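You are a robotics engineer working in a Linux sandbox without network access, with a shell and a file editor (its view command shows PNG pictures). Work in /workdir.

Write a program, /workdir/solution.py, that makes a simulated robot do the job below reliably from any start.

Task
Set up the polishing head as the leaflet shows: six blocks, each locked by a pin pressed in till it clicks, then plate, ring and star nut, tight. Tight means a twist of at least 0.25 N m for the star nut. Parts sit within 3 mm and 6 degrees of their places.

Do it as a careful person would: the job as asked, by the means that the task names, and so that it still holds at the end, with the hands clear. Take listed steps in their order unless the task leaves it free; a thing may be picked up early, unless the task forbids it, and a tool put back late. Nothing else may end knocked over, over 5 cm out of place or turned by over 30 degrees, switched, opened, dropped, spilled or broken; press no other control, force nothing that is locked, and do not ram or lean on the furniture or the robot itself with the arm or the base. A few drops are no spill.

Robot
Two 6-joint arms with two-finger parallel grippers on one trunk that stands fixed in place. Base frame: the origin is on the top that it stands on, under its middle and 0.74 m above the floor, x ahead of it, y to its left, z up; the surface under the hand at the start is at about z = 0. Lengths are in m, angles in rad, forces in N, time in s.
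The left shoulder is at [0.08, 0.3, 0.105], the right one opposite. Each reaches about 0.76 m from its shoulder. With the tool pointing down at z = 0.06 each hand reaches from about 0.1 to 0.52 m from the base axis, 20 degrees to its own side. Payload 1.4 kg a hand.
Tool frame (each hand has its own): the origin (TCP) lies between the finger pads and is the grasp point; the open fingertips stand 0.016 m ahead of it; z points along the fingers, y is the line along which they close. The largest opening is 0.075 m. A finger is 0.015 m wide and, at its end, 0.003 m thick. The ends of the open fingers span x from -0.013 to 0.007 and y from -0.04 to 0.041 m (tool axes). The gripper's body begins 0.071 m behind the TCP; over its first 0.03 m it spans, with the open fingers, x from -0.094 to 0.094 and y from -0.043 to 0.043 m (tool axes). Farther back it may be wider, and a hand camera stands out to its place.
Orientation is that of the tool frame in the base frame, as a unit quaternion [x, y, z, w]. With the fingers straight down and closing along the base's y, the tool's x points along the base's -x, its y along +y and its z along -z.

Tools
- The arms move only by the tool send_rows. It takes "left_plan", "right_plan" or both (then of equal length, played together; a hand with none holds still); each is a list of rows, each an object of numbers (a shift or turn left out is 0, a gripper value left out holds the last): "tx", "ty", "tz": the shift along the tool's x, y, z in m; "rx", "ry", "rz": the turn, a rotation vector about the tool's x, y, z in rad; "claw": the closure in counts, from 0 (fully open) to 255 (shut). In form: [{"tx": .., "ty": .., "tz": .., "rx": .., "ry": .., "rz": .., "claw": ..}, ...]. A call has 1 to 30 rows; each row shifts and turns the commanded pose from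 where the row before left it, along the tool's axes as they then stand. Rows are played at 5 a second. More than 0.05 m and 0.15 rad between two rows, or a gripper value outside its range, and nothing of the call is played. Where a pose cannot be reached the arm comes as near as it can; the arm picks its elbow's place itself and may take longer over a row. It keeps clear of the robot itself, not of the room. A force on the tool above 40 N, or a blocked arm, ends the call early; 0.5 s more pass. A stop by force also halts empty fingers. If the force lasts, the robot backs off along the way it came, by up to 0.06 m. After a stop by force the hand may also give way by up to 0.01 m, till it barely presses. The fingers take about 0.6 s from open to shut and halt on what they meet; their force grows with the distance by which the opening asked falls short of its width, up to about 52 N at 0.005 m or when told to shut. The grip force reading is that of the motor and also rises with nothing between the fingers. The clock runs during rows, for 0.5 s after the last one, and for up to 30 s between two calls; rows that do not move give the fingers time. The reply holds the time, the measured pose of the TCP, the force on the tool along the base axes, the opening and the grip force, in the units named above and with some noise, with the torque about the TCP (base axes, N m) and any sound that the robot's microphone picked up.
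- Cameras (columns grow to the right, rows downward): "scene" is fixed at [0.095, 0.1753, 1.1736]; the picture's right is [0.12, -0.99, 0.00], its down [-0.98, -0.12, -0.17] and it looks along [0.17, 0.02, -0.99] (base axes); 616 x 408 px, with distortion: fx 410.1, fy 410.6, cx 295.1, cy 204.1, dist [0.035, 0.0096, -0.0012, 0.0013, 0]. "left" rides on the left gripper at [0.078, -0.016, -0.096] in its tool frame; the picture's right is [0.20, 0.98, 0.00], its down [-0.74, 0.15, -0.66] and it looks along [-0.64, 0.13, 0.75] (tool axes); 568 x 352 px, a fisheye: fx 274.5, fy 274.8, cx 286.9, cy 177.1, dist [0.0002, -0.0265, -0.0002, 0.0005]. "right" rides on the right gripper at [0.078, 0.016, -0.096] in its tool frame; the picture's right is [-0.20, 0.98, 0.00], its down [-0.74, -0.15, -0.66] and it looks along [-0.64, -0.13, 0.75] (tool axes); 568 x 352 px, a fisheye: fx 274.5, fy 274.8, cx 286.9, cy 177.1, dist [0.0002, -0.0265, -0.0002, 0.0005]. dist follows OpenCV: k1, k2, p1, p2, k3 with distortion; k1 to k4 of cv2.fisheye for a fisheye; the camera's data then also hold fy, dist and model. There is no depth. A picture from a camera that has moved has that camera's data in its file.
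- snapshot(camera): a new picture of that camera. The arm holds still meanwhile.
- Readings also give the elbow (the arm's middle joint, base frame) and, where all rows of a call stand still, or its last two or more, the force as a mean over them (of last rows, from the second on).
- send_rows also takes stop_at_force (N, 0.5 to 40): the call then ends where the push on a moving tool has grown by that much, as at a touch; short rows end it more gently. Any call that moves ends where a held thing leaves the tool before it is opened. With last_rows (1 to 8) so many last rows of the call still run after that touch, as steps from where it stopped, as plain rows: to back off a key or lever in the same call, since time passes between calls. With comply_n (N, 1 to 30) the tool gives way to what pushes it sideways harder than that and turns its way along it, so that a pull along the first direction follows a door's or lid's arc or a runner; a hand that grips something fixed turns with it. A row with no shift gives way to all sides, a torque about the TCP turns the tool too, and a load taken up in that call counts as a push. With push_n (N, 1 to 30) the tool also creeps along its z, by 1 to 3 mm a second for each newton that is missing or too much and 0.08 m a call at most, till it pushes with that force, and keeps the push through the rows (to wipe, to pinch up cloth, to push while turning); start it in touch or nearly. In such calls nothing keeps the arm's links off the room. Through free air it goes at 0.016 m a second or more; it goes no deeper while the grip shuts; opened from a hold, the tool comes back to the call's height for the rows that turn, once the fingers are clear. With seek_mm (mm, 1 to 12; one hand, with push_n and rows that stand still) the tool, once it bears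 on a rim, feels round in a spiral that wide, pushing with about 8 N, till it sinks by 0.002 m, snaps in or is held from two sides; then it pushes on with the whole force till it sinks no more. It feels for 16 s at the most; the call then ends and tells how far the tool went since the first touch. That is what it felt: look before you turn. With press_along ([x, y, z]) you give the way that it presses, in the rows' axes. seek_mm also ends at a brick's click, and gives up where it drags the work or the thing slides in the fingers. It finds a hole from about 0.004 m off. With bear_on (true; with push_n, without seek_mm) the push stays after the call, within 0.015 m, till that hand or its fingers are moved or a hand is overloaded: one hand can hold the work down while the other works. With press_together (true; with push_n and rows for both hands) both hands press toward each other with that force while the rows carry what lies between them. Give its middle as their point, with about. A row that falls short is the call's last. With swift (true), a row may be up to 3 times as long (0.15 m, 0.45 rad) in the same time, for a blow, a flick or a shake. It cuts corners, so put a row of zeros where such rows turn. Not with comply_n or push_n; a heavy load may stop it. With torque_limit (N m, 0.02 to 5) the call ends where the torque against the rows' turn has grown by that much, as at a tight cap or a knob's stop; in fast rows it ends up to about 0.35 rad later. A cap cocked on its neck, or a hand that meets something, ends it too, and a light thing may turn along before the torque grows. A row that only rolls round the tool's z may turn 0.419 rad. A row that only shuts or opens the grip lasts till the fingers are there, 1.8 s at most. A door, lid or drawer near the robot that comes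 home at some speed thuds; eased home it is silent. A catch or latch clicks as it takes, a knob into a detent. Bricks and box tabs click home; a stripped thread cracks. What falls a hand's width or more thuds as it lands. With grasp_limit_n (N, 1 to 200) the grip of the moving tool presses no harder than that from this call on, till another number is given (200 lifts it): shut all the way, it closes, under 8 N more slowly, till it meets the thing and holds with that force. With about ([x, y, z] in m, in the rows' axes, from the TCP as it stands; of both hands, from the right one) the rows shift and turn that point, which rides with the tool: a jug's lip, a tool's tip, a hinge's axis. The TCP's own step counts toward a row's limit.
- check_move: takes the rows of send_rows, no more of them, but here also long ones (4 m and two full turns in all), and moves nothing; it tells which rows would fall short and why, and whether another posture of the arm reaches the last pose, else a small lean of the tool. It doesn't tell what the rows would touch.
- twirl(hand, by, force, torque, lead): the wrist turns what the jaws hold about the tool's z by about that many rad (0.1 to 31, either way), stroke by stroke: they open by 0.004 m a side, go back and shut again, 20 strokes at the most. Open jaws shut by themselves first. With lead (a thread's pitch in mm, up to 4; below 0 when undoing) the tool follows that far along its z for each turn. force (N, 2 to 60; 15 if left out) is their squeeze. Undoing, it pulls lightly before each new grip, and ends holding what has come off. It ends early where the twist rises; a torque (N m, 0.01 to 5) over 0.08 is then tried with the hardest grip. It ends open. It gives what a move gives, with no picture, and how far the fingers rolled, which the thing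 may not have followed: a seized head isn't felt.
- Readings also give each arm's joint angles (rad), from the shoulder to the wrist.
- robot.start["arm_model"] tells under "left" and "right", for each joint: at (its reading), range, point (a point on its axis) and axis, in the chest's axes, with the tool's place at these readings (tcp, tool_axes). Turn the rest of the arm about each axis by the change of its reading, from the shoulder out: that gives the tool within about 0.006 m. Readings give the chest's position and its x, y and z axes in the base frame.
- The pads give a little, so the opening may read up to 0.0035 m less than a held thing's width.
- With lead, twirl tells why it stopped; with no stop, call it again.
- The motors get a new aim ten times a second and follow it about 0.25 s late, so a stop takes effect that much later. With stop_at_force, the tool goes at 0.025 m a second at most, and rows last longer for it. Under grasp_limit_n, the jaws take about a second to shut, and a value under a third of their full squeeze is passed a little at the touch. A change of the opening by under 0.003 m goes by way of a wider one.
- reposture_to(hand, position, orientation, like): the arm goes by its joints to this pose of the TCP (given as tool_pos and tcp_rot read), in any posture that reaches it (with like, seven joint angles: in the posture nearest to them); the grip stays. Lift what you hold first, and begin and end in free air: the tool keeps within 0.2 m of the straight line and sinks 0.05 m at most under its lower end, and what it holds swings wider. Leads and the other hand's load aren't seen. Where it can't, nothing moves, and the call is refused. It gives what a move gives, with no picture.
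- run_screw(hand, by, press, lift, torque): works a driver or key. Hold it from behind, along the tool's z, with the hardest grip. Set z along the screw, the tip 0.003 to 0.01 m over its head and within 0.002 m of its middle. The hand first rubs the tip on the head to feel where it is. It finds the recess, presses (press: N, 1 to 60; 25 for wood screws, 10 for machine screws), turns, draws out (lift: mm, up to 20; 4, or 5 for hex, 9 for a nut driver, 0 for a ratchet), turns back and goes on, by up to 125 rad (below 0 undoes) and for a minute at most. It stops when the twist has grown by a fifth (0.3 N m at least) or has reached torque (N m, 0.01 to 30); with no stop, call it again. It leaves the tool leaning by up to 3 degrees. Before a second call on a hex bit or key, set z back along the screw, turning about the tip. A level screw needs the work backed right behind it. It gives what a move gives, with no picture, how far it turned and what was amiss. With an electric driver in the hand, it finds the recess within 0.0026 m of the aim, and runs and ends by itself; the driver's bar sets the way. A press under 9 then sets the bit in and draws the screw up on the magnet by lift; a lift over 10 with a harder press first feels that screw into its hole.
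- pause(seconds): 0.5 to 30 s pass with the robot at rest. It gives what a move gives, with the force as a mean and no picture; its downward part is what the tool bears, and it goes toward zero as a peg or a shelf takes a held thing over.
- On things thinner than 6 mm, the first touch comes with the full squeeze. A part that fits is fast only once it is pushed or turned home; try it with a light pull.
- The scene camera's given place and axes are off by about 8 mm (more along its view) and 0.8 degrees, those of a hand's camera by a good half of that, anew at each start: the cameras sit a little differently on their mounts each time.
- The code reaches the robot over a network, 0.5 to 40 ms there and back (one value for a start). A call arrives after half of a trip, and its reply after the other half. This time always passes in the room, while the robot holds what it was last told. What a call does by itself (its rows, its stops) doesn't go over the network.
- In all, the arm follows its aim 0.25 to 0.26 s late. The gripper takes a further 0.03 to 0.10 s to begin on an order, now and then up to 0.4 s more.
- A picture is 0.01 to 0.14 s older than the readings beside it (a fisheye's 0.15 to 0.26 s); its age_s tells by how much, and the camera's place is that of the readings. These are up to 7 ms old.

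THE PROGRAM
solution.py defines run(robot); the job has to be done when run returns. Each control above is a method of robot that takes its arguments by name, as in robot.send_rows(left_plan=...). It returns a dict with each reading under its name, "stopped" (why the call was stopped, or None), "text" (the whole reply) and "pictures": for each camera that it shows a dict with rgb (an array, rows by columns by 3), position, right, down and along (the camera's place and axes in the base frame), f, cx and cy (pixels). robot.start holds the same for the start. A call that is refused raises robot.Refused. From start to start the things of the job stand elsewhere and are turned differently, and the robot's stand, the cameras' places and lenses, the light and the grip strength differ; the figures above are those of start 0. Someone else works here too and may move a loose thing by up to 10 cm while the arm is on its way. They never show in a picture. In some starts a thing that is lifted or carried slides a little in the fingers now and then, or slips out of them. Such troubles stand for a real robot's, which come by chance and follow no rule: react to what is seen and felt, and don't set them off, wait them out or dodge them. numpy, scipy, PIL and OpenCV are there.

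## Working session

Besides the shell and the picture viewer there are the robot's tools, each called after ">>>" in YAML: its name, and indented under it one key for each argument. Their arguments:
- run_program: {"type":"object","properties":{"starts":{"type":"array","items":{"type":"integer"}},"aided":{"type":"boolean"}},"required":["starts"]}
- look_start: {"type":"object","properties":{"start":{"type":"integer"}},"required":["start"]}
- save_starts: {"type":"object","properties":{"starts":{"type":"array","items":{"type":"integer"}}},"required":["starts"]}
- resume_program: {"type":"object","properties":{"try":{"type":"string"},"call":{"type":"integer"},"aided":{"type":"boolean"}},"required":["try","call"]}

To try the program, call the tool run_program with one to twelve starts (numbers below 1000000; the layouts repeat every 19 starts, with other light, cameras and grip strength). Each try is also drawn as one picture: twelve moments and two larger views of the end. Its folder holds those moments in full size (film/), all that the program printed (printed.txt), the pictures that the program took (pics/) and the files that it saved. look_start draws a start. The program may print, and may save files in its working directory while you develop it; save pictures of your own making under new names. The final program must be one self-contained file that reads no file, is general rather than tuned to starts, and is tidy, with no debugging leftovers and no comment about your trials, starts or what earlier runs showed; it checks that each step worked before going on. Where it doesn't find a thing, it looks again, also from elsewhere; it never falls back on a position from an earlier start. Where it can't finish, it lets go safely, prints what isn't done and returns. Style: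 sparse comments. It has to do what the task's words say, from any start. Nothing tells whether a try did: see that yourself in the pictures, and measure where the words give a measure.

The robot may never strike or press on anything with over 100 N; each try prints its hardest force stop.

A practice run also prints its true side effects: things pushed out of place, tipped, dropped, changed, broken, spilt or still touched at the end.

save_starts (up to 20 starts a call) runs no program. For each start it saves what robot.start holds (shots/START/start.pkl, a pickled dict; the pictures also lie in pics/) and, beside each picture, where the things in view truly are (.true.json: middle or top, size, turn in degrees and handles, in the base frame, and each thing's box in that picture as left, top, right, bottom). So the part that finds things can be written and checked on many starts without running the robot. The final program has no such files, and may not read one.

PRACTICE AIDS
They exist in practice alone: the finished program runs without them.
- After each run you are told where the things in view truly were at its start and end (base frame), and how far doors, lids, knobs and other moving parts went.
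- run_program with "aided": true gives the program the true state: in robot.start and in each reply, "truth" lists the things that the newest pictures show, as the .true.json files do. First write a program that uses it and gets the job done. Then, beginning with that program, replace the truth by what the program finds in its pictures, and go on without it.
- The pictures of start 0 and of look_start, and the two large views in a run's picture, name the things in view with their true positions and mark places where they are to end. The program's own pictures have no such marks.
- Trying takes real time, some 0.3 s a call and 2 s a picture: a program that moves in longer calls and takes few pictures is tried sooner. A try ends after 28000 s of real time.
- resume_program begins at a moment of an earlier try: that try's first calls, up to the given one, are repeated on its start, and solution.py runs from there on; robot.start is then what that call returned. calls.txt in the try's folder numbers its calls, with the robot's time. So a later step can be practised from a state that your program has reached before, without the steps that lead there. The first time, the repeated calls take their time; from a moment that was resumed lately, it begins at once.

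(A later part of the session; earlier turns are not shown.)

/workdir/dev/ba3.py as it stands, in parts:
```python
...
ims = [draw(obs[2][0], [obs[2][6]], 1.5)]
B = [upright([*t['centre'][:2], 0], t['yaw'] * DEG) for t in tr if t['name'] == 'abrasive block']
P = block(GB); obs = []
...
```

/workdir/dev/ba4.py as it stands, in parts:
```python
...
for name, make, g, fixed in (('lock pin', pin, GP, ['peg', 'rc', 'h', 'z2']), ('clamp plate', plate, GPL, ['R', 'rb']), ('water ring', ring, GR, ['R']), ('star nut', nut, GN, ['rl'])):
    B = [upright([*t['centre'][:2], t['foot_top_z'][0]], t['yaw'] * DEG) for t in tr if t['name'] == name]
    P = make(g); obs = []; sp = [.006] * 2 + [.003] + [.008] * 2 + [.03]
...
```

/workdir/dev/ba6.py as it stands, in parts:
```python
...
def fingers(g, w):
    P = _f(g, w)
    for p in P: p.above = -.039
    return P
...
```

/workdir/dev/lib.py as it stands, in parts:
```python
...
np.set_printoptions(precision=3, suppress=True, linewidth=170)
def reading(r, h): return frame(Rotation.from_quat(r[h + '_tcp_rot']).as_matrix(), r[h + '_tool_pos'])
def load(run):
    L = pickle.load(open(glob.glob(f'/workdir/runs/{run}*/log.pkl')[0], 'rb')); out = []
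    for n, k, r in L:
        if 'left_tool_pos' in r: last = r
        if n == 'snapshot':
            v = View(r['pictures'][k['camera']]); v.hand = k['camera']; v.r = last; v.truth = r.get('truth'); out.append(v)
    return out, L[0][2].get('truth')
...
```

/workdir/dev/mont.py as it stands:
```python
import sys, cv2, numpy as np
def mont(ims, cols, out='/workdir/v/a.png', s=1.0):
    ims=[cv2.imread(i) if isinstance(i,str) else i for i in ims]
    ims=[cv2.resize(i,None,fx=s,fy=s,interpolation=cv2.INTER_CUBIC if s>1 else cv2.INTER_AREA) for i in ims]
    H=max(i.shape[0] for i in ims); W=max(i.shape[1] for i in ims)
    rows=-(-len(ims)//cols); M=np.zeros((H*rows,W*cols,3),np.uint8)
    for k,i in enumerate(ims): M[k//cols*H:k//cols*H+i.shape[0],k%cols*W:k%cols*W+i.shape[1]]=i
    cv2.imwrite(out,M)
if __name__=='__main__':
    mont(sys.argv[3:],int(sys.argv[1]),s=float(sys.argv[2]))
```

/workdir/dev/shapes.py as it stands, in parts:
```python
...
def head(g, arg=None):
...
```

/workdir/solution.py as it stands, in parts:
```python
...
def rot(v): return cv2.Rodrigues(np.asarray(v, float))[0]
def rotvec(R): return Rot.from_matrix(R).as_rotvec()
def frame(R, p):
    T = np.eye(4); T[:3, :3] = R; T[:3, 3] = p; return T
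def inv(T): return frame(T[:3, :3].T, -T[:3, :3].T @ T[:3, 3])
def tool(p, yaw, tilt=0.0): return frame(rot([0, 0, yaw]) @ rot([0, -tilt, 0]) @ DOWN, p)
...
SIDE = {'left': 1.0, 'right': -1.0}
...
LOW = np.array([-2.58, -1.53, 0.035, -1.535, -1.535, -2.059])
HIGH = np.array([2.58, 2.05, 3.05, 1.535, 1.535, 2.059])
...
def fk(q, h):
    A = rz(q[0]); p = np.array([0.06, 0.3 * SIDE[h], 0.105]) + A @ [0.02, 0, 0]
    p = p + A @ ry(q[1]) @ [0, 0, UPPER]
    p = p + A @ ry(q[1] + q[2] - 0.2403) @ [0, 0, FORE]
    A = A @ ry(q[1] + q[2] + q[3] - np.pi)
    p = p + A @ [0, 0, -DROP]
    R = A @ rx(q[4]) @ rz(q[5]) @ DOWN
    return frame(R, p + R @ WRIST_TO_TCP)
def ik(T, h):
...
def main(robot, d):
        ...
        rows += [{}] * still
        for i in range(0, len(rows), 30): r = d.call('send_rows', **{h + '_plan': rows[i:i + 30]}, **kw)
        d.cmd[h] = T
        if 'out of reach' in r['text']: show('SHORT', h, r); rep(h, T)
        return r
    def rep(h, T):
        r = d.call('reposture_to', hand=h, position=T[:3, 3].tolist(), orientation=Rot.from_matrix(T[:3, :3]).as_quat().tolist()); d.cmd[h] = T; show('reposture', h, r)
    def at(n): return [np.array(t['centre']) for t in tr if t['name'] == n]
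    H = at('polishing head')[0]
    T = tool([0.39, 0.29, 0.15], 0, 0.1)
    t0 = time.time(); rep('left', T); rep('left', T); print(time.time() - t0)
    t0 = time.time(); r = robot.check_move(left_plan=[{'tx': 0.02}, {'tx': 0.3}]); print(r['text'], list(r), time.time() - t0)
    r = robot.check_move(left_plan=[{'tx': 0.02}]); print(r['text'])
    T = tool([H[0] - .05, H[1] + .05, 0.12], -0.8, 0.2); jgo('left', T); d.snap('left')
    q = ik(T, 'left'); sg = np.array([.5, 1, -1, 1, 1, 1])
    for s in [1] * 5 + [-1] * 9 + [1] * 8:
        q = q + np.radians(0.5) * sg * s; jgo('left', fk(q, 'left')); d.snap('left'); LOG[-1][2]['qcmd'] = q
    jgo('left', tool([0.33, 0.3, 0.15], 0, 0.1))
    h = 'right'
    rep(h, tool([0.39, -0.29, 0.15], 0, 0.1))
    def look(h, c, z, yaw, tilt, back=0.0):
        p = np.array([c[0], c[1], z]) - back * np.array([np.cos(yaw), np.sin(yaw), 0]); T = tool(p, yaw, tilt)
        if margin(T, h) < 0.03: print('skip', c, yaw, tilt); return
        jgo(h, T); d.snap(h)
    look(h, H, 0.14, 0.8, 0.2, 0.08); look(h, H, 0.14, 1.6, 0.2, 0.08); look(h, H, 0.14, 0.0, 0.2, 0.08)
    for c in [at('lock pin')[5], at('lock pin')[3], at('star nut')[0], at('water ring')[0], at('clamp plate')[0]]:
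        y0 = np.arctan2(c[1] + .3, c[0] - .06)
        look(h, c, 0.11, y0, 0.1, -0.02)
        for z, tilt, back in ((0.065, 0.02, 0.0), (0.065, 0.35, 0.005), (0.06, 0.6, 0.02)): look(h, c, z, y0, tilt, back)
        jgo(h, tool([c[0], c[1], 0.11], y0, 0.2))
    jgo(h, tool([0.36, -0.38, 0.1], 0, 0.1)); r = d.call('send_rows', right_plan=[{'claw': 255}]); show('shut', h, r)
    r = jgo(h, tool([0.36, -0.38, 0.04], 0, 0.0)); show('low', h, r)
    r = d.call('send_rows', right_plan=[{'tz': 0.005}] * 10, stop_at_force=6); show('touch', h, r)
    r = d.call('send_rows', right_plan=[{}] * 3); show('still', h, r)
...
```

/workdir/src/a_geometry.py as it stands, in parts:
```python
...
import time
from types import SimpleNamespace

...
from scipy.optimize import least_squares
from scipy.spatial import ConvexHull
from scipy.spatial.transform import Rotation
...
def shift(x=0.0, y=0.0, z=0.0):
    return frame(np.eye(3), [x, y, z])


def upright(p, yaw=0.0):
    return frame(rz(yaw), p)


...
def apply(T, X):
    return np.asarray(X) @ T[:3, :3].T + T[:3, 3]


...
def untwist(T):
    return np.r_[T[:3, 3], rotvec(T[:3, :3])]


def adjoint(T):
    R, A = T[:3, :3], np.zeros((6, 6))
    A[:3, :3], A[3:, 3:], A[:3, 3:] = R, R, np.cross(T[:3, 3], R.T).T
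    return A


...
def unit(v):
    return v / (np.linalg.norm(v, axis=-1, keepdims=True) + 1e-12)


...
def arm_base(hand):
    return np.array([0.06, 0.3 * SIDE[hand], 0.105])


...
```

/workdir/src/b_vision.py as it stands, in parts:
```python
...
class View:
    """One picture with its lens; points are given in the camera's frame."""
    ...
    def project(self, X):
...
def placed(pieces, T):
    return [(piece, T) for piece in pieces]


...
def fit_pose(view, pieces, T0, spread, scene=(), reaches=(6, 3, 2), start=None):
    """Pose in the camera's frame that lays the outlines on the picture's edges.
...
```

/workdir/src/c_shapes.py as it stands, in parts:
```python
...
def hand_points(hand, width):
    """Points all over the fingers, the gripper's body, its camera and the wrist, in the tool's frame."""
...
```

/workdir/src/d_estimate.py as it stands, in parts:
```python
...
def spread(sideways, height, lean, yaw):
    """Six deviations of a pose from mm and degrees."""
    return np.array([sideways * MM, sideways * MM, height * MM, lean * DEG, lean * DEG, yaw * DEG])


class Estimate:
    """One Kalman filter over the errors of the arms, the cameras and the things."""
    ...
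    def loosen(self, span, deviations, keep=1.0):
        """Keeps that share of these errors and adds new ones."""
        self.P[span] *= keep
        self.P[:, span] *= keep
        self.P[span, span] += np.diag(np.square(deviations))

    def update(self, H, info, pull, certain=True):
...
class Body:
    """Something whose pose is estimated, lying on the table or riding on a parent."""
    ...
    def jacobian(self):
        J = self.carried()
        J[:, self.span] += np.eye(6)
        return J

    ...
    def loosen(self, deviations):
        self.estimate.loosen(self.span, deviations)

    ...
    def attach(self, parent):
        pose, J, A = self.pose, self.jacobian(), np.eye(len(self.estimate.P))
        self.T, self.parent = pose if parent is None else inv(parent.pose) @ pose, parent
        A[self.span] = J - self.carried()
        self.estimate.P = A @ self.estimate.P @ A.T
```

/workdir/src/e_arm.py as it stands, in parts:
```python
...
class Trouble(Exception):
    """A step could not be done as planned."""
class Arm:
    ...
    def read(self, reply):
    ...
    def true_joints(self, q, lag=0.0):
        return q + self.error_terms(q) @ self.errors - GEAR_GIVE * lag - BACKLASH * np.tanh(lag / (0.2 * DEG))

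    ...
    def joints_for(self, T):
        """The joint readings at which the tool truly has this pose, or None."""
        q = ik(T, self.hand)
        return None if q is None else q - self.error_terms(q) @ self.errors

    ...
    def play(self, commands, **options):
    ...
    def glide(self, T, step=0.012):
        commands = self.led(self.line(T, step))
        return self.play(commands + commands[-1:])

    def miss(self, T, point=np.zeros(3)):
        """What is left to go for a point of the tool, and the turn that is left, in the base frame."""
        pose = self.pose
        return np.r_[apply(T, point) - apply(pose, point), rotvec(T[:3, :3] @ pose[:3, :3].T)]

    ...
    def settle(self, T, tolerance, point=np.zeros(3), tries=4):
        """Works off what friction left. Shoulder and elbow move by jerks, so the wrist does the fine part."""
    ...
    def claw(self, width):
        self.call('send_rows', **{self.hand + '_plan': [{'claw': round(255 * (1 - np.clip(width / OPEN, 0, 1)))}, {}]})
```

```bash
cd /workdir; cat > src/f_scene.py <<'E'
# ---------------------------------------------------------------- keeping track of the things

ON_TABLE = {'head': spread(10, 1, 0.15, 6), 'block': spread(10, 0.3, 0.2, 12), 'pin': spread(10, 0.3, 0.5, 0),
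            'plate': spread(10, 0.3, 0.2, 0), 'ring': spread(10, 0.3, 0.2, 0), 'nut': spread(10, 0.3, 0.2, 15)}
EDGE_BIAS = 0.15


@functools.cache
def bounds(kind):
    points = np.vstack([piece.points for piece in SHAPES[kind]])
    centre = (points.min(0) + points.max(0)) / 2
    return centre, np.linalg.norm(points - centre, axis=1).max()


class Scene:
    def __init__(self, robot):
        self.robot, self.estimate = robot, Estimate()
        self.arms = {hand: Arm(robot, self.estimate, hand) for hand in SIDE}
        self.things, self.head = [], None

    def add(self, kind, T):
        thing = Body(self.estimate, T, ON_TABLE[kind], kind=kind)
        thing.place, thing.done = None, False
        self.things.append(thing)
        if kind == 'head':
            self.head = thing
        return thing

    def in_front(self, camera, thing, Z):
        """Pieces of other things that may hide this one or lie right behind it."""
        back, pieces = inv(camera.pose), []
        centre, radius = bounds(thing.kind) if thing.kind in SHAPES else (np.zeros(3), 0.0)
        centre = apply(Z, centre)
        for other in self.things if radius else []:
            P = back @ other.pose
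            middle, size = bounds(other.kind)
            middle = apply(P, middle)
            angle = np.arccos(np.clip(unit(middle) @ unit(centre), -1, 1))
            if other is not thing and angle < 1.3 * (size / np.linalg.norm(middle) + radius / np.linalg.norm(centre)):
                pieces += placed(other.pieces, P)
        if camera.parent and radius:
            pieces += placed(camera.parent.fingers.pieces, inv(camera.T))
        return pieces

    def fit(self, view, camera, thing, start=None):
        """Fits a thing's outline near where it is expected, or near a start pose in the camera's frame."""
        Z = inv(camera.pose) @ thing.pose
        H = thing.jacobian() - adjoint(inv(Z)) @ camera.jacobian()
        S = H @ self.estimate.P @ H.T + np.diag(spread(0.1, 0.1, 0.05, 0.05) ** 2)
        radius = bounds(thing.kind)[1] if thing.kind in SHAPES else 0.04
        scale = view.f[0] / np.linalg.norm(Z[:3, 3])
        blur = scale * np.sqrt(np.trace(S[:3, :3]) + radius ** 2 * np.trace(S[3:, 3:]) / 2)
        reach = np.clip(1.5 * blur, 3.5, max(3.5, min(0.55 * radius * scale, 36))) if start is None else 5
        reaches = [int(r + 0.5) for r in np.geomspace(reach, 2, int(np.log(reach / 2) / 0.45) + 2)]
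        pieces, others = thing.pieces, self.in_front(camera, thing, Z if start is None else start)
        if thing.kind == 'head' and reach > 13:
            start = fit_pose(view, pieces[:2], Z, S, others, [r for r in reaches if r > 9], start).T
            reaches = [12, 8, 5, 3, 2]
        fit = fit_pose(view, pieces, Z, S, others, reaches, start)
        ray = unit(inv(Z)[:3, 3])
        noise = np.diag(spread(0.1, 0.1, 0.1, 0.1) ** 2 * (25 if thing.kind == 'fingers' else 1))
        noise[:3, :3] += (EDGE_BIAS / scale) ** 2 * (np.eye(3) + np.outer(ray, ray) * (view.f[0] / scale / radius) ** 2)
        soften = np.linalg.inv(np.eye(6) + fit.info @ noise)
        fit.update = H, soften @ fit.info, soften @ (fit.info + np.linalg.inv(S)) @ untwist(inv(Z) @ fit.T)
        fit.moved = np.linalg.norm(rotvec(Z[:3, :3].T @ fit.T[:3, :3])) > 2 * DEG and thing.kind == 'head'
        fit.good = fit.count >= 14 and fit.share > (0.45 if thing.kind == 'head' else 0.6) and fit.strain < 6
        return fit

    def measure(self, view, camera, thing, start=None):
        fit = self.fit(view, camera, thing, start)
        if fit.good and fit.moved:
            self.estimate.update(*fit.update, certain=False)
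            fit = self.fit(view, camera, thing)
        if fit.good:
            self.estimate.update(*fit.update)
        return fit

    def picture(self, name):
        return View(self.robot.snapshot(camera=name)['pictures'][name])

    def look(self, arm, view=None):
        """Takes a picture with the hand's camera and refits all that it shows; returns each thing's fit."""
        view = view or self.picture(arm.hand)
        if arm.width > 0.05 and not arm.held and np.trace(self.estimate.P[arm.camera.span, arm.camera.span][:3, :3]) > MM ** 2:
            self.measure(view, arm.camera, arm.fingers)
        self.head.loosen(spread(0.1, 0, 0, 0.05))
        if arm.held:
            arm.held.loosen(spread(0.3, 0.3, 0.5, 0.5))
        back, fits = inv(arm.camera.pose), {}
        for thing in sorted(self.things, key=lambda t: (t is not self.head, np.linalg.norm(apply(back, t.pose[:3, 3])))):
            centre, radius = bounds(thing.kind)
            centre = apply(back @ thing.pose, centre)
            if np.linalg.norm(centre) < min(0.6, 22 * radius) and unit(centre)[2] > 0.55 - radius / np.linalg.norm(centre):
                fits[thing] = self.measure(view, arm.camera, thing)
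        return fits

    def clearance(self, points, skip=(), far=0.03):
        """Least distance from these points to the things, up to `far`."""
        least = far
        for thing in self.things:
            if thing in skip:
                continue
            centre, radius = bounds(thing.kind)
            T = thing.pose
            X = points[np.linalg.norm(points - apply(T, centre), axis=1) < radius + least]
            if not len(X):
                continue
            X = apply(inv(T), X)
            for piece in thing.pieces:
                near = X[(X[:, 2] < piece.points[:, 2].max() + least) & (np.linalg.norm(X - piece.centre, axis=1) < piece.radius + least)]
                if len(near) and not piece.hole:
                    least = min(least, piece.gap(near).min())
        return least
E
cat > src/g_plan.py <<'E'
# ---------------------------------------------------------------- grips and ways

PAD = np.array([1.0, 0.0, 9.0]) * MM
TRAVEL_HEIGHT = 0.115
SYMMETRY = {'block': [0.0], 'nut': np.arange(6) * 60 * DEG}
ANY_TURN = np.arange(36) * 10 * DEG


def grips(kind):
    """Tool poses in a thing's frame, each with the width that it grips and the play for its fingers."""
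    heights, holds, tilts = {
        'block': ([38], [(0, 40), (90, 55.4), (180, 40), (270, 55.4)], (-15, 0, 10, 20, 30)),
        'pin': ([24, 29], [(0, 17.8)], (0, 8, 15, 22, 30, 38)),
        'plate': ([12.5], [(0, 31.6)], (0, 8, 15, 22, 30)),
        'ring': ([9.5], [(0, 40)], (0, 8, 15, 22, 30)),
        'nut': ([10], [(0, 37.8)], (0, 8, 15, 22, 30)),
    }[kind]
    return [SimpleNamespace(T=tool([0, 0, height * MM], yaw * DEG, tilt * DEG) @ shift(*-PAD), width=width * MM,
                            cost=((tilt - 8) / 25) ** 2 + 0.3 * heights.index(height))
            for height in heights for yaw, width in holds for tilt in tilts]


@functools.cache
def load_points(kind):
    points = []
    for piece in SHAPES[kind]:
        corners = piece.points[::1 if len(piece.points) < 10 else 3]
        pairs = itertools.combinations(corners, 2) if len(corners) == 8 else []
        points += [corners] + [np.linspace(a, b, 8) for a, b in pairs]
    return np.vstack(points)


def strain(arm, q):
    """How awkward a posture is; infinite where the arm cannot take it."""
    if q is None:
        return np.inf
    room = np.minimum(q - LOW, HIGH - q)
    room[2] = min(room[2], (q[2] - ELBOW_BEND - 12 * DEG) / 2)
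    if room.min() < 2.5 * DEG or body_gap(arm.hand, q) < 0:
        return np.inf
    return 3 * np.exp(-room / (6 * DEG)).sum() + 0.15 * q[5] ** 2 + q[4] ** 2


def body_gap(hand, q):
    """Room between the hand and the robot's own base and pole."""
    X = apply(fk(q, hand), np.array([[0, 0, 0], [0.078, 0, -0.096], [-0.06, 0, -0.085], [-0.044, 0, -0.15]]))
    return min(np.linalg.norm(X[:, :2] - arm_base(hand)[:2], axis=1).min() - 0.105, np.linalg.norm(X[:, :2], axis=1).min() - 0.1)


def ladder(arm, T, height, upright_for=0.02):
    """Poses rising from T. Higher up the tool leans as far as it must to stay in reach."""
    poses, lean = [T], 0.0
    outward = T[:3, 3] - arm_base(arm.hand)
    axis = unit(np.cross(outward, UP)) * (1 if np.linalg.norm(outward[:2]) > 0.3 else -1)
    for rise in np.linspace(0, height, int(height / 0.012) + 2)[1:]:
        for lean in np.arange(lean, lean + (10 * DEG if rise > upright_for else DEG), 1.5 * DEG):
            pose = frame(rot(lean * axis) @ T[:3, :3], T[:3, 3] + rise * UP)
            if strain(arm, arm.joints_for(pose)) < np.inf:
                poses.append(pose)
                break
        else:
            return None
    return poses


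class Planner:
    def __init__(self, scene):
        self.scene = scene

    def stance(self, arm, thing, at, hold, width, loaded):
        """The best tool pose for a thing at a pose, held as `hold` says, with the way up from it."""
        centre = at[:3, 3] - arm_base(arm.hand)
        if np.linalg.norm(centre[:2]) > 0.66:
            return None
        options = []
        for turn in SYMMETRY.get(thing.kind, ANY_TURN):
            T = at @ upright([0, 0, 0], turn) @ hold
            options.append((strain(arm, arm.joints_for(T)), turn, T))
        best, hand = None, hand_points(arm.hand, round(min(width, OPEN), 3))
        load = apply(inv(hold), load_points(thing.kind))
        for cost, turn, T in sorted(options, key=lambda option: option[0]):
            if cost >= (best.cost if best else np.inf):
                break
            X = apply(T, hand)
            gap = self.scene.clearance(X, [thing], 0.012)
            cost += 4 * np.exp(-gap / (3 * MM))
            if gap < 0.5 * MM or X[:, 2].min() < MM or X[X[:, 2].argmin(), 2] < 0 or cost >= (best.cost if best else np.inf):
                continue
            way = ladder(arm, T, max(0.03, TRAVEL_HEIGHT - at[2, 3]))
            moving = np.vstack([hand, load]) if loaded else hand
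            if way and all(self.scene.clearance(apply(P, moving), [thing, self.scene.head], 0.004) > 0.5 * MM for P in way[1:]):
                best = SimpleNamespace(cost=cost, T=T, way=way, turn=turn, gap=gap)
        return best

    def route(self, arm, goal):
        """A joint path that keeps the hand and its load clear of everything."""
        moving = hand_points(arm.hand, round(arm.width, 3))
        if arm.held:
            moving = np.vstack([moving, apply(arm.held.T, load_points(arm.held.kind))])
        middle = (arm.q + goal) / 2
        detours = [[]] + [[np.r_[middle[0], lift, elbow, np.pi - lift - elbow - 0.3, middle[4:]]] for lift, elbow in ((0.15, 1.5), (0.0, 1.35))]
        for detour in detours:
            corners, path = [arm.q] + detour + [goal], []
            for a, b in zip(corners, corners[1:]):
                n = int(np.max(abs(b - a) / [0.08, 0.08, 0.09, 0.1, 0.1, 0.13])) + 1
                path += list(np.linspace(a, b, n + 1)[1:])
            gaps = [min(self.scene.clearance(apply(fk(arm.true_joints(q), arm.hand), moving), [arm.held], 0.015), body_gap(arm.hand, q) + 0.015)
                    for q in [arm.q] + path]
            if min(gaps) >= min(0.012, gaps[0], gaps[-1]):
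                return path
        raise Trouble(f'no clear way for the {arm.hand} arm')
E
cat > dev/harness.py <<'E'
# ================================================================ development harness (not part of the final program)
import pickle, os, io, sys, traceback
np.set_printoptions(precision=2, suppress=True, linewidth=170)
class Logged:
    def __init__(s, robot, n=0):
        s._r = robot; s.start = robot.start; s.Refused = robot.Refused; s.n = n; s.log = [('start', {}, robot.start)]; s.t = robot.start.get('t', 0); s.truth = robot.start.get('truth'); s.wait = 0
    def __getattr__(s, name):
        def f(**kw):
            s.n += 1; t0 = time.time()
            try: r = getattr(s._r, name)(**kw)
            except s.Refused as e:
                s.log.append((name, kw, {'refused': str(e)})); print('REFUSED', name, e); raise
            s.wait += time.time() - t0
            q = dict(r); q['pictures'] = {c: {**p, 'rgb': cv2.imencode('.png', np.asarray(p['rgb']))[1]} for c, p in (r.get('pictures') or {}).items()}
            s.log.append((name, kw, q)); s.t = r.get('t', s.t)
            if r.get('truth'): s.truth = r['truth']
            extra = [l for l in r['text'].split('\n') if not l.startswith(('left_', 'right_', 'chest', 't:', 'left joints allow', 'right joints allow', 'every row', 'truth'))]
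            if extra and name not in ('snapshot', 'check_move'): print(f'  [{s.n}] {name}:', ' | '.join(extra)[:400])
            return r
        return f
class P_(pickle.Pickler):
    def persistent_id(s, o):
        if isinstance(o, Logged): return 'robot'
        if isinstance(o, type) and globals().get(o.__name__) is o and o.__name__ not in ('SimpleNamespace', 'Rotation', 'ConvexHull'): return 'c:' + o.__name__
def checkpoint(robot, state, tag=''):
    with open(f'state_{robot.n}.pkl', 'wb') as f: P_(f).dump(state)
    print(f'CHECKPOINT {robot.n} {tag} t={robot.t}')
def restore(robot, path):
    class U(pickle.Unpickler):
        def persistent_load(s, k): return robot if k == 'robot' else globals()[k[2:]]
    return U(open(path, 'rb')).load()
NAMES = {'polishing head': 'head', 'abrasive block': 'block', 'lock pin': 'pin', 'clamp plate': 'plate', 'water ring': 'ring', 'star nut': 'nut'}
def true_things(truth):
    return [(NAMES[t['name']], upright([*t['centre'][:2], t['foot_top_z'][0] + (DISC_TOP if t['name'] == 'polishing head' else 0)], t['yaw'] * DEG), t) for t in truth if t['name'] in NAMES]
def vec(x): return np.r_[x[:3] / MM, x[3:] / DEG].round(1)
def sketch(view, fits, name):
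    s = 2; im = cv2.resize((255 * (view.rgb[..., ::-1] / 255) ** .8).astype(np.uint8), None, fx=s, fy=s, interpolation=cv2.INTER_CUBIC)
    for f in fits:
        if not hasattr(f, 'samples'): continue
        good = np.zeros(len(f.found), bool); good[np.flatnonzero(f.found)[abs(f.r) < .9]] = True
        for u, g in zip(view.project(apply(f.T, f.samples.X)), good): cv2.circle(im, tuple(((u + .5) * s - .5).round().astype(int).tolist()), 1, ((0, 255, 0) if f.good else (0, 255, 255)) if g else (255, 0, 255), -1)
    cv2.imwrite(name, im, [cv2.IMWRITE_JPEG_QUALITY, 88])
_look = Scene.look
def look_(self, arm, view=None, *a, **k):
    view = view or self.picture(arm.hand); t0 = time.process_time()
    fits = _look(self, arm, view, *a, **k); sketch(view, fits.values(), f'fit_{self.robot.n:04d}.jpg')
    print(f'  [{self.robot.n}] look {arm.hand} {time.process_time() - t0:.1f}s', ' '.join(f"{t.kind[:2]}{self.things.index(t)}:{f.share:.2f}/{f.strain:.0f}{'' if f.good else '!'}" for t, f in fits.items() if f.seen > 10))
    return fits
Scene.look = look_
def run(robot):
    robot = Logged(robot, RESUME[1] if RESUME else 0); t0 = time.time()
    try: main(robot)
    except Exception: print(traceback.format_exc())
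    finally:
        pickle.dump(robot.log, open('log.pkl', 'wb')); print(f'END calls {robot.n} sim {robot.t} real {time.time() - t0:.0f} waiting {robot.wait:.0f}')
E
cat > build.py <<'E'
import sys, glob
src = ''.join(open(f).read().rstrip('\n') + '\n\n\n' for f in sorted(glob.glob('/workdir/src/[a-z]_*.py')))
src = ''.join(l for l in src.splitlines(True) if '#DEV' not in l).rstrip('\n') + '\n'
if len(sys.argv) > 1:
    resume = None
    if len(sys.argv) > 2: resume = (glob.glob(f'/workdir/runs/{sys.argv[2]}*')[0] + f'/state_{sys.argv[3]}.pkl', int(sys.argv[3]))
    src += f'\nRESUME = {resume!r}\n' + open('/workdir/dev/harness.py').read() + open(f'/workdir/dev/{sys.argv[1]}.py').read()
compile(src, 's', 'exec'); open('/workdir/solution.py', 'w').write(src); print(len(src.splitlines()), 'lines')
E
cat > dev/x1.py <<'E'
def travel(sc, pl, arm, way):
    up = ladder(arm, arm.pose, max(0.001, TRAVEL_HEIGHT + (0.047 if arm.held else 0.016) - arm.pose[2, 3]))
    if len(up) > 2: arm.play(arm.led([arm.joints_for(P) for P in up[1:]]))
    path = pl.route(arm, arm.joints_for(way[-1]))
    path += [path[-1]] + [arm.joints_for(P) for P in way[-2::-1]]
    c = arm.led(path); print('  check', arm.robot.check_move(**{arm.hand + '_plan': arm.rows(c)[:30]})['text'][:100])
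    arm.play(c + c[-1:]); print('  travel miss', vec(arm.miss(way[0])))
def main(robot):
    sc = Scene(robot); pl = Planner(sc); L = sc.arms['left']; R = sc.arms['right']
    for kind, T, t in true_things(robot.truth): sc.add(kind, T)
    for a in (L, R): a.resume()
    H = sc.head.pose[:3, 3]
    for a in (R, L):
        d = H - arm_base(a.hand); y0 = np.arctan2(d[1], d[0]); r = min(np.linalg.norm(d[:2]) - .02, .38)
        for dy, z, tilt in ((0, .2, .2), (.7, .15, .2), (-.7, .15, .1)):
            T = tool([*(arm_base(a.hand)[:2] + r * unit(d[:2])), z], y0 + dy, tilt)
            travel(sc, pl, a, [T]); sc.look(a); print(a.errors[:6] / DEG, a.errors[6:10] * 100)
        if a is R: travel(sc, pl, a, [tool([.2, -.52, .2], -1., .2)])
    print('head', vec(untwist(sc.head.pose)))
    # self-collision boundary
    out = []
    for z in (0.03, 0.13):
        for tilt in (-30, -15, 0, 15, 30):
            for roll in (-110, -75, -40, 0, 40, 75, 110):
                A = tool([.06 + .3, .3, z], roll * DEG, tilt * DEG); qa = ik(A, 'left')
                if qa is None or (qa < LOW).any() or (qa > HIGH).any(): continue
                P = [fk(q, 'left') for q in np.linspace(L.command, qa, 4)] + [shift(-.28) @ A]
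                rows = [dict(zip(('tx', 'ty', 'tz', 'rx', 'ry', 'rz'), untwist(inv(a) @ b).tolist())) for a, b in zip(P, P[1:])]
                out.append(('base', z, tilt, roll, robot.check_move(left_plan=rows)['text']))
    for z in (0.03, 0.13):
        for yaw in (-170, -135, -90, -45, 0):
            for ang in (0, 45):
                p = .2 * np.array([np.cos(ang * DEG), np.sin(ang * DEG), 0]) if ang == 0 else np.array([.06, .1, 0]) * 1.0
                A = tool([.2, -.02 if ang == 0 else .08, z], yaw * DEG, .2); qa = ik(A, 'left')
                P = [fk(q, 'left') for q in np.linspace(L.command, qa, 4)] + [shift(-.25) @ A]
                rows = [dict(zip(('tx', 'ty', 'tz', 'rx', 'ry', 'rz'), untwist(inv(a) @ b).tolist())) for a, b in zip(P, P[1:])]
                out.append(('pole', z, yaw, ang, robot.check_move(left_plan=rows)['text']))
    pickle.dump(out, open('bounds.pkl', 'wb'))
    checkpoint(robot, sc)
    blocks = [t for t in sc.things if t.kind == 'block']
    best = None
    for k in range(6):
        at = sc.head.pose @ upright([0, 0, 0], k * np.pi / 3) @ shift(SLOT_RADIUS)
        for g in grips('block'):
            b = pl.stance(L, blocks[0], at, g.T, g.width + .008, True)
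            for t in blocks if b else []:
                a = pl.stance(L, t, t.pose, g.T, OPEN, True)
                if a and (best is None or a.cost + b.cost + g.cost < best[0]): best = (a.cost + b.cost + g.cost, t, k, g, a)
    c, t, k, g, a = best; print('plan', c, t.pose[:3, 3], k, g)
    travel(sc, pl, L, a.way[5:]); sc.look(L)
    a = pl.stance(L, t, t.pose, g.T, OPEN, True); tol = spread(1, 1.5, 1.5, 1.5)
    L.glide(a.way[3]); print('miss', vec(L.miss(a.way[3]))); L.settle(a.way[3], tol, PAD); print('miss', vec(L.miss(a.way[3])))
    L.glide(a.T); print('miss', vec(L.miss(a.T))); sc.look(L); T = t.pose @ g.T; print('miss', vec(L.miss(T)))
    for i in range(3): L.settle(T, tol, PAD, 1); print('miss', vec(L.miss(T)))
    L.claw(0); print('width', L.width, vec(L.miss(T)), L.force)
    t.attach(L); t.loosen(spread(1, .5, 2, 2)); L.held = t; T0 = t.T
    L.play(L.led([L.joints_for(P) for P in a.way[1:]] + [L.joints_for(a.way[-1])])); sc.look(L); print('in hand', vec(untwist(inv(T0) @ t.T)), vec(untwist(g.T @ t.T)), L.width)
    slot = upright([0, 0, 0], k * np.pi / 3) @ shift(SLOT_RADIUS)
    b = pl.stance(L, t, sc.head.pose @ slot, inv(t.T), g.width + .008, True)
    travel(sc, pl, L, b.way[3:]); T0 = t.T; sc.look(L); print('in hand', vec(untwist(inv(T0) @ t.T)), 'rel', vec(untwist(inv(sc.head.pose @ slot) @ t.pose)))
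    checkpoint(robot, (sc, t, slot))
    for h in (16, 14):
        T = sc.head.pose @ slot @ shift(0, 0, h * MM) @ inv(t.T); L.glide(T); print('rel', vec(untwist(inv(sc.head.pose @ slot) @ t.pose)))
        for i in range(5): L.settle(T, spread(.3, 1, .7, .5), t.T[:3, 3], 1); print('rel', vec(untwist(inv(sc.head.pose @ slot) @ t.pose)), (L.command - L.q) / DEG)
        sc.look(L); print('seen', vec(untwist(inv(sc.head.pose @ slot) @ t.pose)))
    checkpoint(robot, (sc, t, slot))
E
python3 build.py x1; cd dev; cat > t.py <<'E'
from lib import *
class Rb: pass
rb=Rb(); rb.start=pickle.load(open('../shots/0/start.pkl','rb'))
RESUME=None; exec(open('harness.py').read())
LAY=pickle.load(open('lay.pkl','rb'))
sc=Scene(rb); pl=Planner(sc); L=sc.arms['left']
for kind,T,t in true_things(LAY[0]): sc.add(kind,T)
for h in SIDE:
    t0=time.time(); v=View(rb.start['pictures'][h]); f=_look(sc,sc.arms[h],v); print(time.time()-t0,[(t.kind,round(x.share,2),x.seen,round(x.strain,1)) for t,x in f.items()], sc.arms[h].errors[:6]/DEG)
blocks=[t for t in sc.things if t.kind=='block']; t0=time.time()
for t in blocks: print([round(a.cost,1) if a else '-' for g in grips('block') for a in [pl.stance(L,t,t.pose,g.T,OPEN,True)]])
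print(time.time()-t0)
print(len(pl.route(L,L.joints_for(tool([.3,.1,.15],0,.1)))))
E
python3 t.py
```

```text
1031 lines
0.8700039386749268 [('head', np.float64(0.96), 283, 0.0), ('block', 0.0, 0, 0.0), ('block', np.float64(0.99), 100, 0.9), ('block', np.float64(0.97), 115, 0.7), ('block', np.float64(1.0), 89, 0.6)] [ 0.61 -0.94  0.77 -1.26 -1.58  1.28]
0.3567066192626953 [('pin', 0.0, 0, 0.0), ('pin', 0.0, 0, 0.0), ('nut', np.float64(0.78), 60, 0.5), ('ring', np.float64(0.76), 46, 1.0), ('plate', np.float64(0.8), 104, 0.8)] [ 0.09 -0.77  0.01 -0.11  0.24 -0.57]
['-', '-', '-', '-', '-', '-', '-', '-', '-', '-', '-', np.float64(0.1), np.float64(0.1), '-', '-', '-', '-', np.float64(0.4), '-', '-']
['-', '-', '-', '-', '-', '-', '-', '-', '-', '-', '-', '-', '-', '-', '-', '-', '-', '-', '-', '-']
['-', np.float64(0.3), np.float64(0.2), np.float64(0.2), np.float64(0.3), '-', '-', '-', '-', '-', '-', '-', '-', '-', '-', np.float64(1.2), np.float64(0.3), np.float64(0.2), np.float64(0.3), np.float64(0.4)]
['-', np.float64(0.2), np.float64(0.1), np.float64(0.2), np.float64(0.2), np.float64(1.0), np.float64(1.9), '-', '-', '-', '-', '-', '-', '-', '-', np.float64(0.7), np.float64(0.3), np.float64(0.3), np.float64(0.3), np.float64(0.6)]
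[np.float64(0.5), np.float64(0.3), np.float64(0.3), np.float64(0.4), np.float64(0.6), '-', np.float64(0.2), np.float64(0.1), np.float64(0.1), np.float64(0.3), np.float64(0.6), np.float64(0.7), np.float64(1.1), np.float64(2.0), '-', '-', '-', '-', '-', '-']
['-', np.float64(0.9), np.float64(0.6), np.float64(0.6), np.float64(0.7), '-', '-', '-', '-', '-', np.float64(0.9), np.float64(1.2), np.float64(2.1), '-', '-', '-', '-', np.float64(0.3), np.float64(0.1), np.float64(0.3)]
0.9279091358184814
9
```

>>> run_program:
  starts: [0]
  aided: true

```text
start 0: the program ran to its end; ended at 5 s after 5 calls; force stops 0; side effects: none; picture: runs/008_start0/film.png
truly, at the start (base frame, m): polishing head middle [0.336, 0.141, 0.04], turned -85.0 degrees; abrasive block middle [0.255, 0.341, 0.029], turned 178.0 degrees; abrasive block middle [0.133, 0.468, 0.029], turned 149.0 degrees; abrasive block middle [0.264, 0.606, 0.029], turned 96.0 degrees; abrasive block middle [0.408, 0.356, 0.029], turned 40.0 degrees; abrasive block middle [0.347, 0.472, 0.029], turned -40.0 degrees; abrasive block middle [0.462, 0.475, 0.029], turned 94.0 degrees; clamp plate middle [0.438, -0.139, 0.008], turned -13.0 degrees; water ring middle [0.468, -0.241, 0.006], turned -103.0 degrees; lock pin middle [0.179, -0.07, 0.021], turned -109.0 degrees; lock pin middle [0.161, -0.121, 0.021], turned -109.0 degrees; lock pin middle [0.292, -0.329, 0.017], turned -169.0 degrees; lock pin middle [0.23, -0.088, 0.021], turned -109.0 degrees; lock pin middle [0.212, -0.139, 0.021], turned -109.0 degrees; lock pin middle [0.315, -0.252, 0.017], turned 117.0 degrees; star nut middle [0.403, -0.335, 0.008], turned -25.0 degrees
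truly, at the end (base frame, m): polishing head middle [0.336, 0.141, 0.04], turned -85.0 degrees; abrasive block middle [0.255, 0.341, 0.029], turned 178.0 degrees; abrasive block middle [0.133, 0.468, 0.029], turned 149.0 degrees; abrasive block middle [0.264, 0.606, 0.029], turned 96.0 degrees; abrasive block middle [0.408, 0.356, 0.029], turned 40.0 degrees; abrasive block middle [0.347, 0.472, 0.029], turned -40.0 degrees; abrasive block middle [0.462, 0.475, 0.029], turned 94.0 degrees; clamp plate middle [0.438, -0.139, 0.008], turned -13.0 degrees; water ring middle [0.468, -0.241, 0.006], turned -103.0 degrees; lock pin middle [0.179, -0.07, 0.021], turned -109.0 degrees; lock pin middle [0.161, -0.121, 0.021], turned -109.0 degrees; lock pin middle [0.292, -0.329, 0.017], turned -169.0 degrees; lock pin middle [0.23, -0.088, 0.021], turned -109.0 degrees; lock pin middle [0.212, -0.139, 0.021], turned -109.0 degrees; lock pin middle [0.315, -0.252, 0.017], turned 117.0 degrees; star nut middle [0.403, -0.335, 0.008], turned -25.0 degrees
  check every row is in reach
  travel miss [ -1.4 -11.8   2.   -2.    1.4  -0.7]
  [5] look right 0.8s he0:0.96/0 pl7:1.00/1 bl1:1.00/0 bl4:1.00/0 bl2:0.93/0
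[-0.26 -0.04  0.91 -0.25  0.14 -1.06] [-0.01 -0.09  0.06 -0.  ]
Traceback (most recent call last):
  File "solution.py", line 962, in run
    try: main(robot)
         ~~~~^^^^^^^
  File "solution.py", line 982, in main
    travel(sc, pl, a, [T]); sc.look(a); print(a.errors[:6] / DEG, a.errors[6:10] * 100)
    ~~~~~~^^^^^^^^^^^^^^^^
  File "solution.py", line 968, in travel
    if len(up) > 2: arm.play(arm.led([arm.joints_for(P) for P in up[1:]]))
       ~~~^^^^
TypeError: object of type 'NoneType' has no len()

END calls 5 sim 5.1 real 7 waiting 6
```

```bash
cd /workdir; python3 - <<'E'
s=open('dev/x1.py').read()
s=s.replace("if len(up) > 2:","if up and len(up) > 2:").replace("vec(arm.miss(way[0])))","vec(arm.miss(way[0])), 'q', arm.q / DEG, 'lag', (arm.command - arm.q) / DEG)")
open('dev/x1.py','w').write(s)
E
python3 build.py x1; cd dev; cat > t.py <<'E'
from lib import *
L=pickle.load(open('../runs/008_start0/log.pkl','rb'))
for n,k,r in L[1:]:
    print(n, len(k.get('right_plan',[])), r.get('t'), r.get('right_joint angles'), r.get('right_tool_pos'), r.get('right_ft_force'))
    if n=='send_rows': print(np.array([list(x.values()) for x in k['right_plan']]))
E
python3 t.py
```

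```text
1031 lines
reposture_to 0 0.8 [0.009, 0.442, 0.0, 1.286, 1.424, 1.56, 0.016] [0.3979, -0.2945, 0.125] [0.0, 0.0, 0.5]
reposture_to 0 1.5 [0.009, 0.442, 0.0, 1.286, 1.424, 1.56, 0.016] [0.3979, -0.2945, 0.125] [0.3, -0.7, 0.4]
check_move 14 None None None None
send_rows 15 5.1 [1.023, 0.501, 0.0, 0.88, 1.518, 1.576, 0.0] [0.2646, 0.0331, 0.1981] [-3.7, -4.9, -4.7]
[[-0.004  0.027 -0.003  0.01   0.001 -0.095]
 [-0.003  0.026 -0.006  0.002 -0.016 -0.078]
 [-0.003  0.027 -0.006 -0.    -0.016 -0.078]
 [-0.003  0.027 -0.006 -0.001 -0.016 -0.078]
 [-0.003  0.027 -0.006 -0.003 -0.016 -0.078]
 [-0.003  0.028 -0.006 -0.004 -0.016 -0.078]
 [-0.003  0.028 -0.006 -0.005 -0.017 -0.078]
 [-0.003  0.028 -0.006 -0.006 -0.017 -0.078]
 [-0.005  0.029 -0.005 -0.008 -0.026 -0.078]
 [-0.005  0.029 -0.005 -0.01  -0.028 -0.077]
 [-0.005  0.029 -0.005 -0.012 -0.028 -0.077]
 [-0.005  0.03  -0.005 -0.014 -0.028 -0.077]
 [-0.005  0.03  -0.005 -0.016 -0.028 -0.076]
 [ 0.     0.     0.     0.     0.     0.   ]
 [ 0.     0.     0.     0.     0.     0.   ]]
snapshot 0 None None None None
```

```bash
cd /workdir; python3 - <<'E'
s=open('src/g_plan.py').read()
s=s.replace("""                n = int(np.max(abs(b - a) / [0.08, 0.08, 0.09, 0.1, 0.1, 0.13])) + 1
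                path += list(np.linspace(a, b, n + 1)[1:])
""","""                n = int(np.max(abs(b - a) / [0.07, 0.07, 0.08, 0.09, 0.09, 0.11])) + 2
                path += [a + (b - a) * (1 - np.cos(angle)) / 2 for angle in np.linspace(0, np.pi, n + 1)[1:]]
""")
open('src/g_plan.py','w').write(s)
E
python3 build.py x1
```

```text
1031 lines
```

>>> run_program:
  starts: [0]
  aided: true

```text
start 0: the program ran to its end; ended at 73 s after 129 calls; force stops 0; side effects: ph block0 is still touched; picture: runs/009_start0/film.png
truly, at the start (base frame, m): polishing head middle [0.336, 0.141, 0.04], turned -85.0 degrees; abrasive block middle [0.255, 0.341, 0.029], turned 178.0 degrees; abrasive block middle [0.133, 0.468, 0.029], turned 149.0 degrees; abrasive block middle [0.264, 0.606, 0.029], turned 96.0 degrees; abrasive block middle [0.408, 0.356, 0.029], turned 40.0 degrees; abrasive block middle [0.347, 0.472, 0.029], turned -40.0 degrees; abrasive block middle [0.462, 0.475, 0.029], turned 94.0 degrees; clamp plate middle [0.438, -0.139, 0.008], turned -13.0 degrees; water ring middle [0.468, -0.241, 0.006], turned -103.0 degrees; lock pin middle [0.179, -0.07, 0.021], turned -109.0 degrees; lock pin middle [0.161, -0.121, 0.021], turned -109.0 degrees; lock pin middle [0.292, -0.329, 0.017], turned -169.0 degrees; lock pin middle [0.23, -0.088, 0.021], turned -109.0 degrees; lock pin middle [0.212, -0.139, 0.021], turned -109.0 degrees; lock pin middle [0.315, -0.252, 0.017], turned 117.0 degrees; star nut middle [0.403, -0.335, 0.008], turned -25.0 degrees
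truly, at the end (base frame, m): polishing head middle [0.336, 0.141, 0.04], turned -85.0 degrees; abrasive block middle [0.26, 0.177, 0.074], turned 154.0 degrees; abrasive block middle [0.133, 0.468, 0.029], turned 149.0 degrees; abrasive block middle [0.264, 0.606, 0.029], turned 96.0 degrees; abrasive block middle [0.408, 0.356, 0.029], turned 40.0 degrees; abrasive block middle [0.347, 0.472, 0.029], turned -40.0 degrees; abrasive block middle [0.462, 0.475, 0.029], turned 94.0 degrees; clamp plate middle [0.438, -0.139, 0.008], turned -13.0 degrees; water ring middle [0.468, -0.241, 0.006], turned -103.0 degrees; lock pin middle [0.179, -0.07, 0.021], turned -109.0 degrees; lock pin middle [0.161, -0.121, 0.021], turned -109.0 degrees; lock pin middle [0.292, -0.329, 0.017], turned -169.0 degrees; lock pin middle [0.23, -0.088, 0.021], turned -109.0 degrees; lock pin middle [0.212, -0.139, 0.021], turned -109.0 degrees; lock pin middle [0.315, -0.252, 0.017], turned 117.0 degrees; star nut middle [0.403, -0.335, 0.008], turned -25.0 degrees
 -0.98,  0.05],
       [ 0.  ,  0.  ,  0.  ,  1.  ]]), width=0.04, cost=0.0064)
  check every row is in reach
  travel miss [ 2.2  1.2 -2.1 -0.2  0.1 -0. ] q [ 10.89 -15.01 120.72  65.37  -0.79 -14.61] lag [ 0.4  -0.01  0.91 -1.15  0.24  0.17]
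  [104] look left 0.6s he0:0.97/3 bl1:1.00/3 bl2:1.00/1 bl5:0.99/1 bl4:1.00/1 bl3:1.00/1 bl6:1.00/0 pl7:1.00/1
miss [ 0.3  0.4  0.6  0.1 -0.6 -0.1]
miss [ 0.3  0.4  0.6  0.1 -0.6 -0.1]
miss [ 2.5 -0.3  0.8 -0.1 -0.9 -0.1]
  [107] look left 0.3s he0:0.92/1 bl1:1.00/2 bl2:0.79/0 bl5:0.98/0 bl4:0.93/0 bl3:0.96/0
miss [ 3.2  0.4  1.4  0.1 -0.9  0. ]
miss [ 2.   0.5  0.2  0.  -0.1  0.1]
miss [ 0.7  0.1 -0.4 -0.1  0.4  0.1]
miss [ 0.7  0.1 -0.4 -0.1  0.4  0.1]
width 0.0395 [ 0.1  0.4 -0.4  0.   0.5  0.1] [2.33 0.01 0.62]
  [112] look left 0.4s he0:0.95/3 bl1:0.92/2 bl5:1.00/2 bl3:1.00/1 bl6:1.00/1 pl7:1.00/1
in hand [ 2.4  0.1 -0.3  0.2 -0.9  0.4] [ 2.7 -0.3 -0.6  0.2 -1.5  0.4] 0.0395
  check every row is in reach
  travel miss [ 6.7 -1.5  3.6 -1.  -1.3 -0.2] q [-32.2   -6.7  113.5   64.92   3.28   4.41] lag [ 0.11 -1.08  0.42 -1.12  0.36 -0.07]
  [115] look left 0.5s he0:0.93/3 bl1:0.97/1 pi9:0.95/1 bl4:1.00/1 pi12:0.92/0 bl5:0.98/1 pi13:0.91/0 bl6:1.00/0 pl7:1.00/0
in hand [ 0.2  0.1  0.3 -0.2  0.1 -0.2] rel [12.3 -1.5 31.4 -1.  -2.4  0.1]
CHECKPOINT 115  t=60.4
rel [ 3.4 -0.9 11.1 -0.5 -1.2 -0.1]
rel [ 1.1 -0.9 14.5  0.1 -0.1  0.2] [ 0.1  -1.42  0.49 -1.19 -0.61 -0.19]
rel [ 0.8 -0.7 15.4 -0.   0.2  0.1] [-0.23 -1.51  0.49 -1.21 -0.44 -0.32]
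rel [ 0.7  1.  15.5  0.1  0.3 -0.2] [-0.18 -1.14  0.43 -1.11 -0.47 -0.44]
rel [ 0.6  0.9 15.5  0.   0.3 -0.2] [ 0.29 -1.14  0.43 -1.16  0.25 -0.59]
rel [-0.   0.3 15.5 -0.1  0.4 -0.1] [ 0.49 -1.14  0.43 -1.04  0.42 -0.61]
  [122] look left 0.5s he0:0.94/2 bl1:0.94/1 bl4:1.00/1 pi12:0.89/0 bl5:0.97/0 pi13:0.93/0 bl6:1.00/0 pl7:0.95/1
seen [-1.2  0.6 15.4 -0.1  0.6 -0.3]
rel [ 2.2 -0.6 11.2 -0.3 -1.  -0. ]
rel [ 1.9 -0.2 13.7 -0.  -0.4  0.1] [ 0.37 -1.11 -0.12 -0.99 -0.57  0.23]
rel [ 0.9  0.4 13.7  0.1 -0.2  0.2] [ 0.24 -1.11 -0.12 -1.14 -0.41 -0.48]
rel [-0.8  0.9 14.2  0.2  0.2 -0. ] [ 0.11 -1.   -0.12 -0.93  0.43 -0.63]
rel [ 1.7  0.1 14.2  0.1 -0.2  0.1] [ 0.28 -1.   -0.12  0.34  0.59 -0.68]
rel [ 2.1 -0.7 14.2 -0.1 -0.3 -0.2] [ 0.12 -1.   -0.12 -1.08  0.6  -0.44]
  [129] look left 0.4s he0:0.93/1 bl1:0.94/0 bl4:1.00/1 pi12:0.85/0 bl5:0.97/0 pi13:0.73/0! bl6:1.00/0 pl7:0.93/0
seen [ 1.7 -0.5 14.1 -0.1 -0.3 -0.4]
CHECKPOINT 129  t=73.0
END calls 129 sim 73.0 real 119 waiting 106
```

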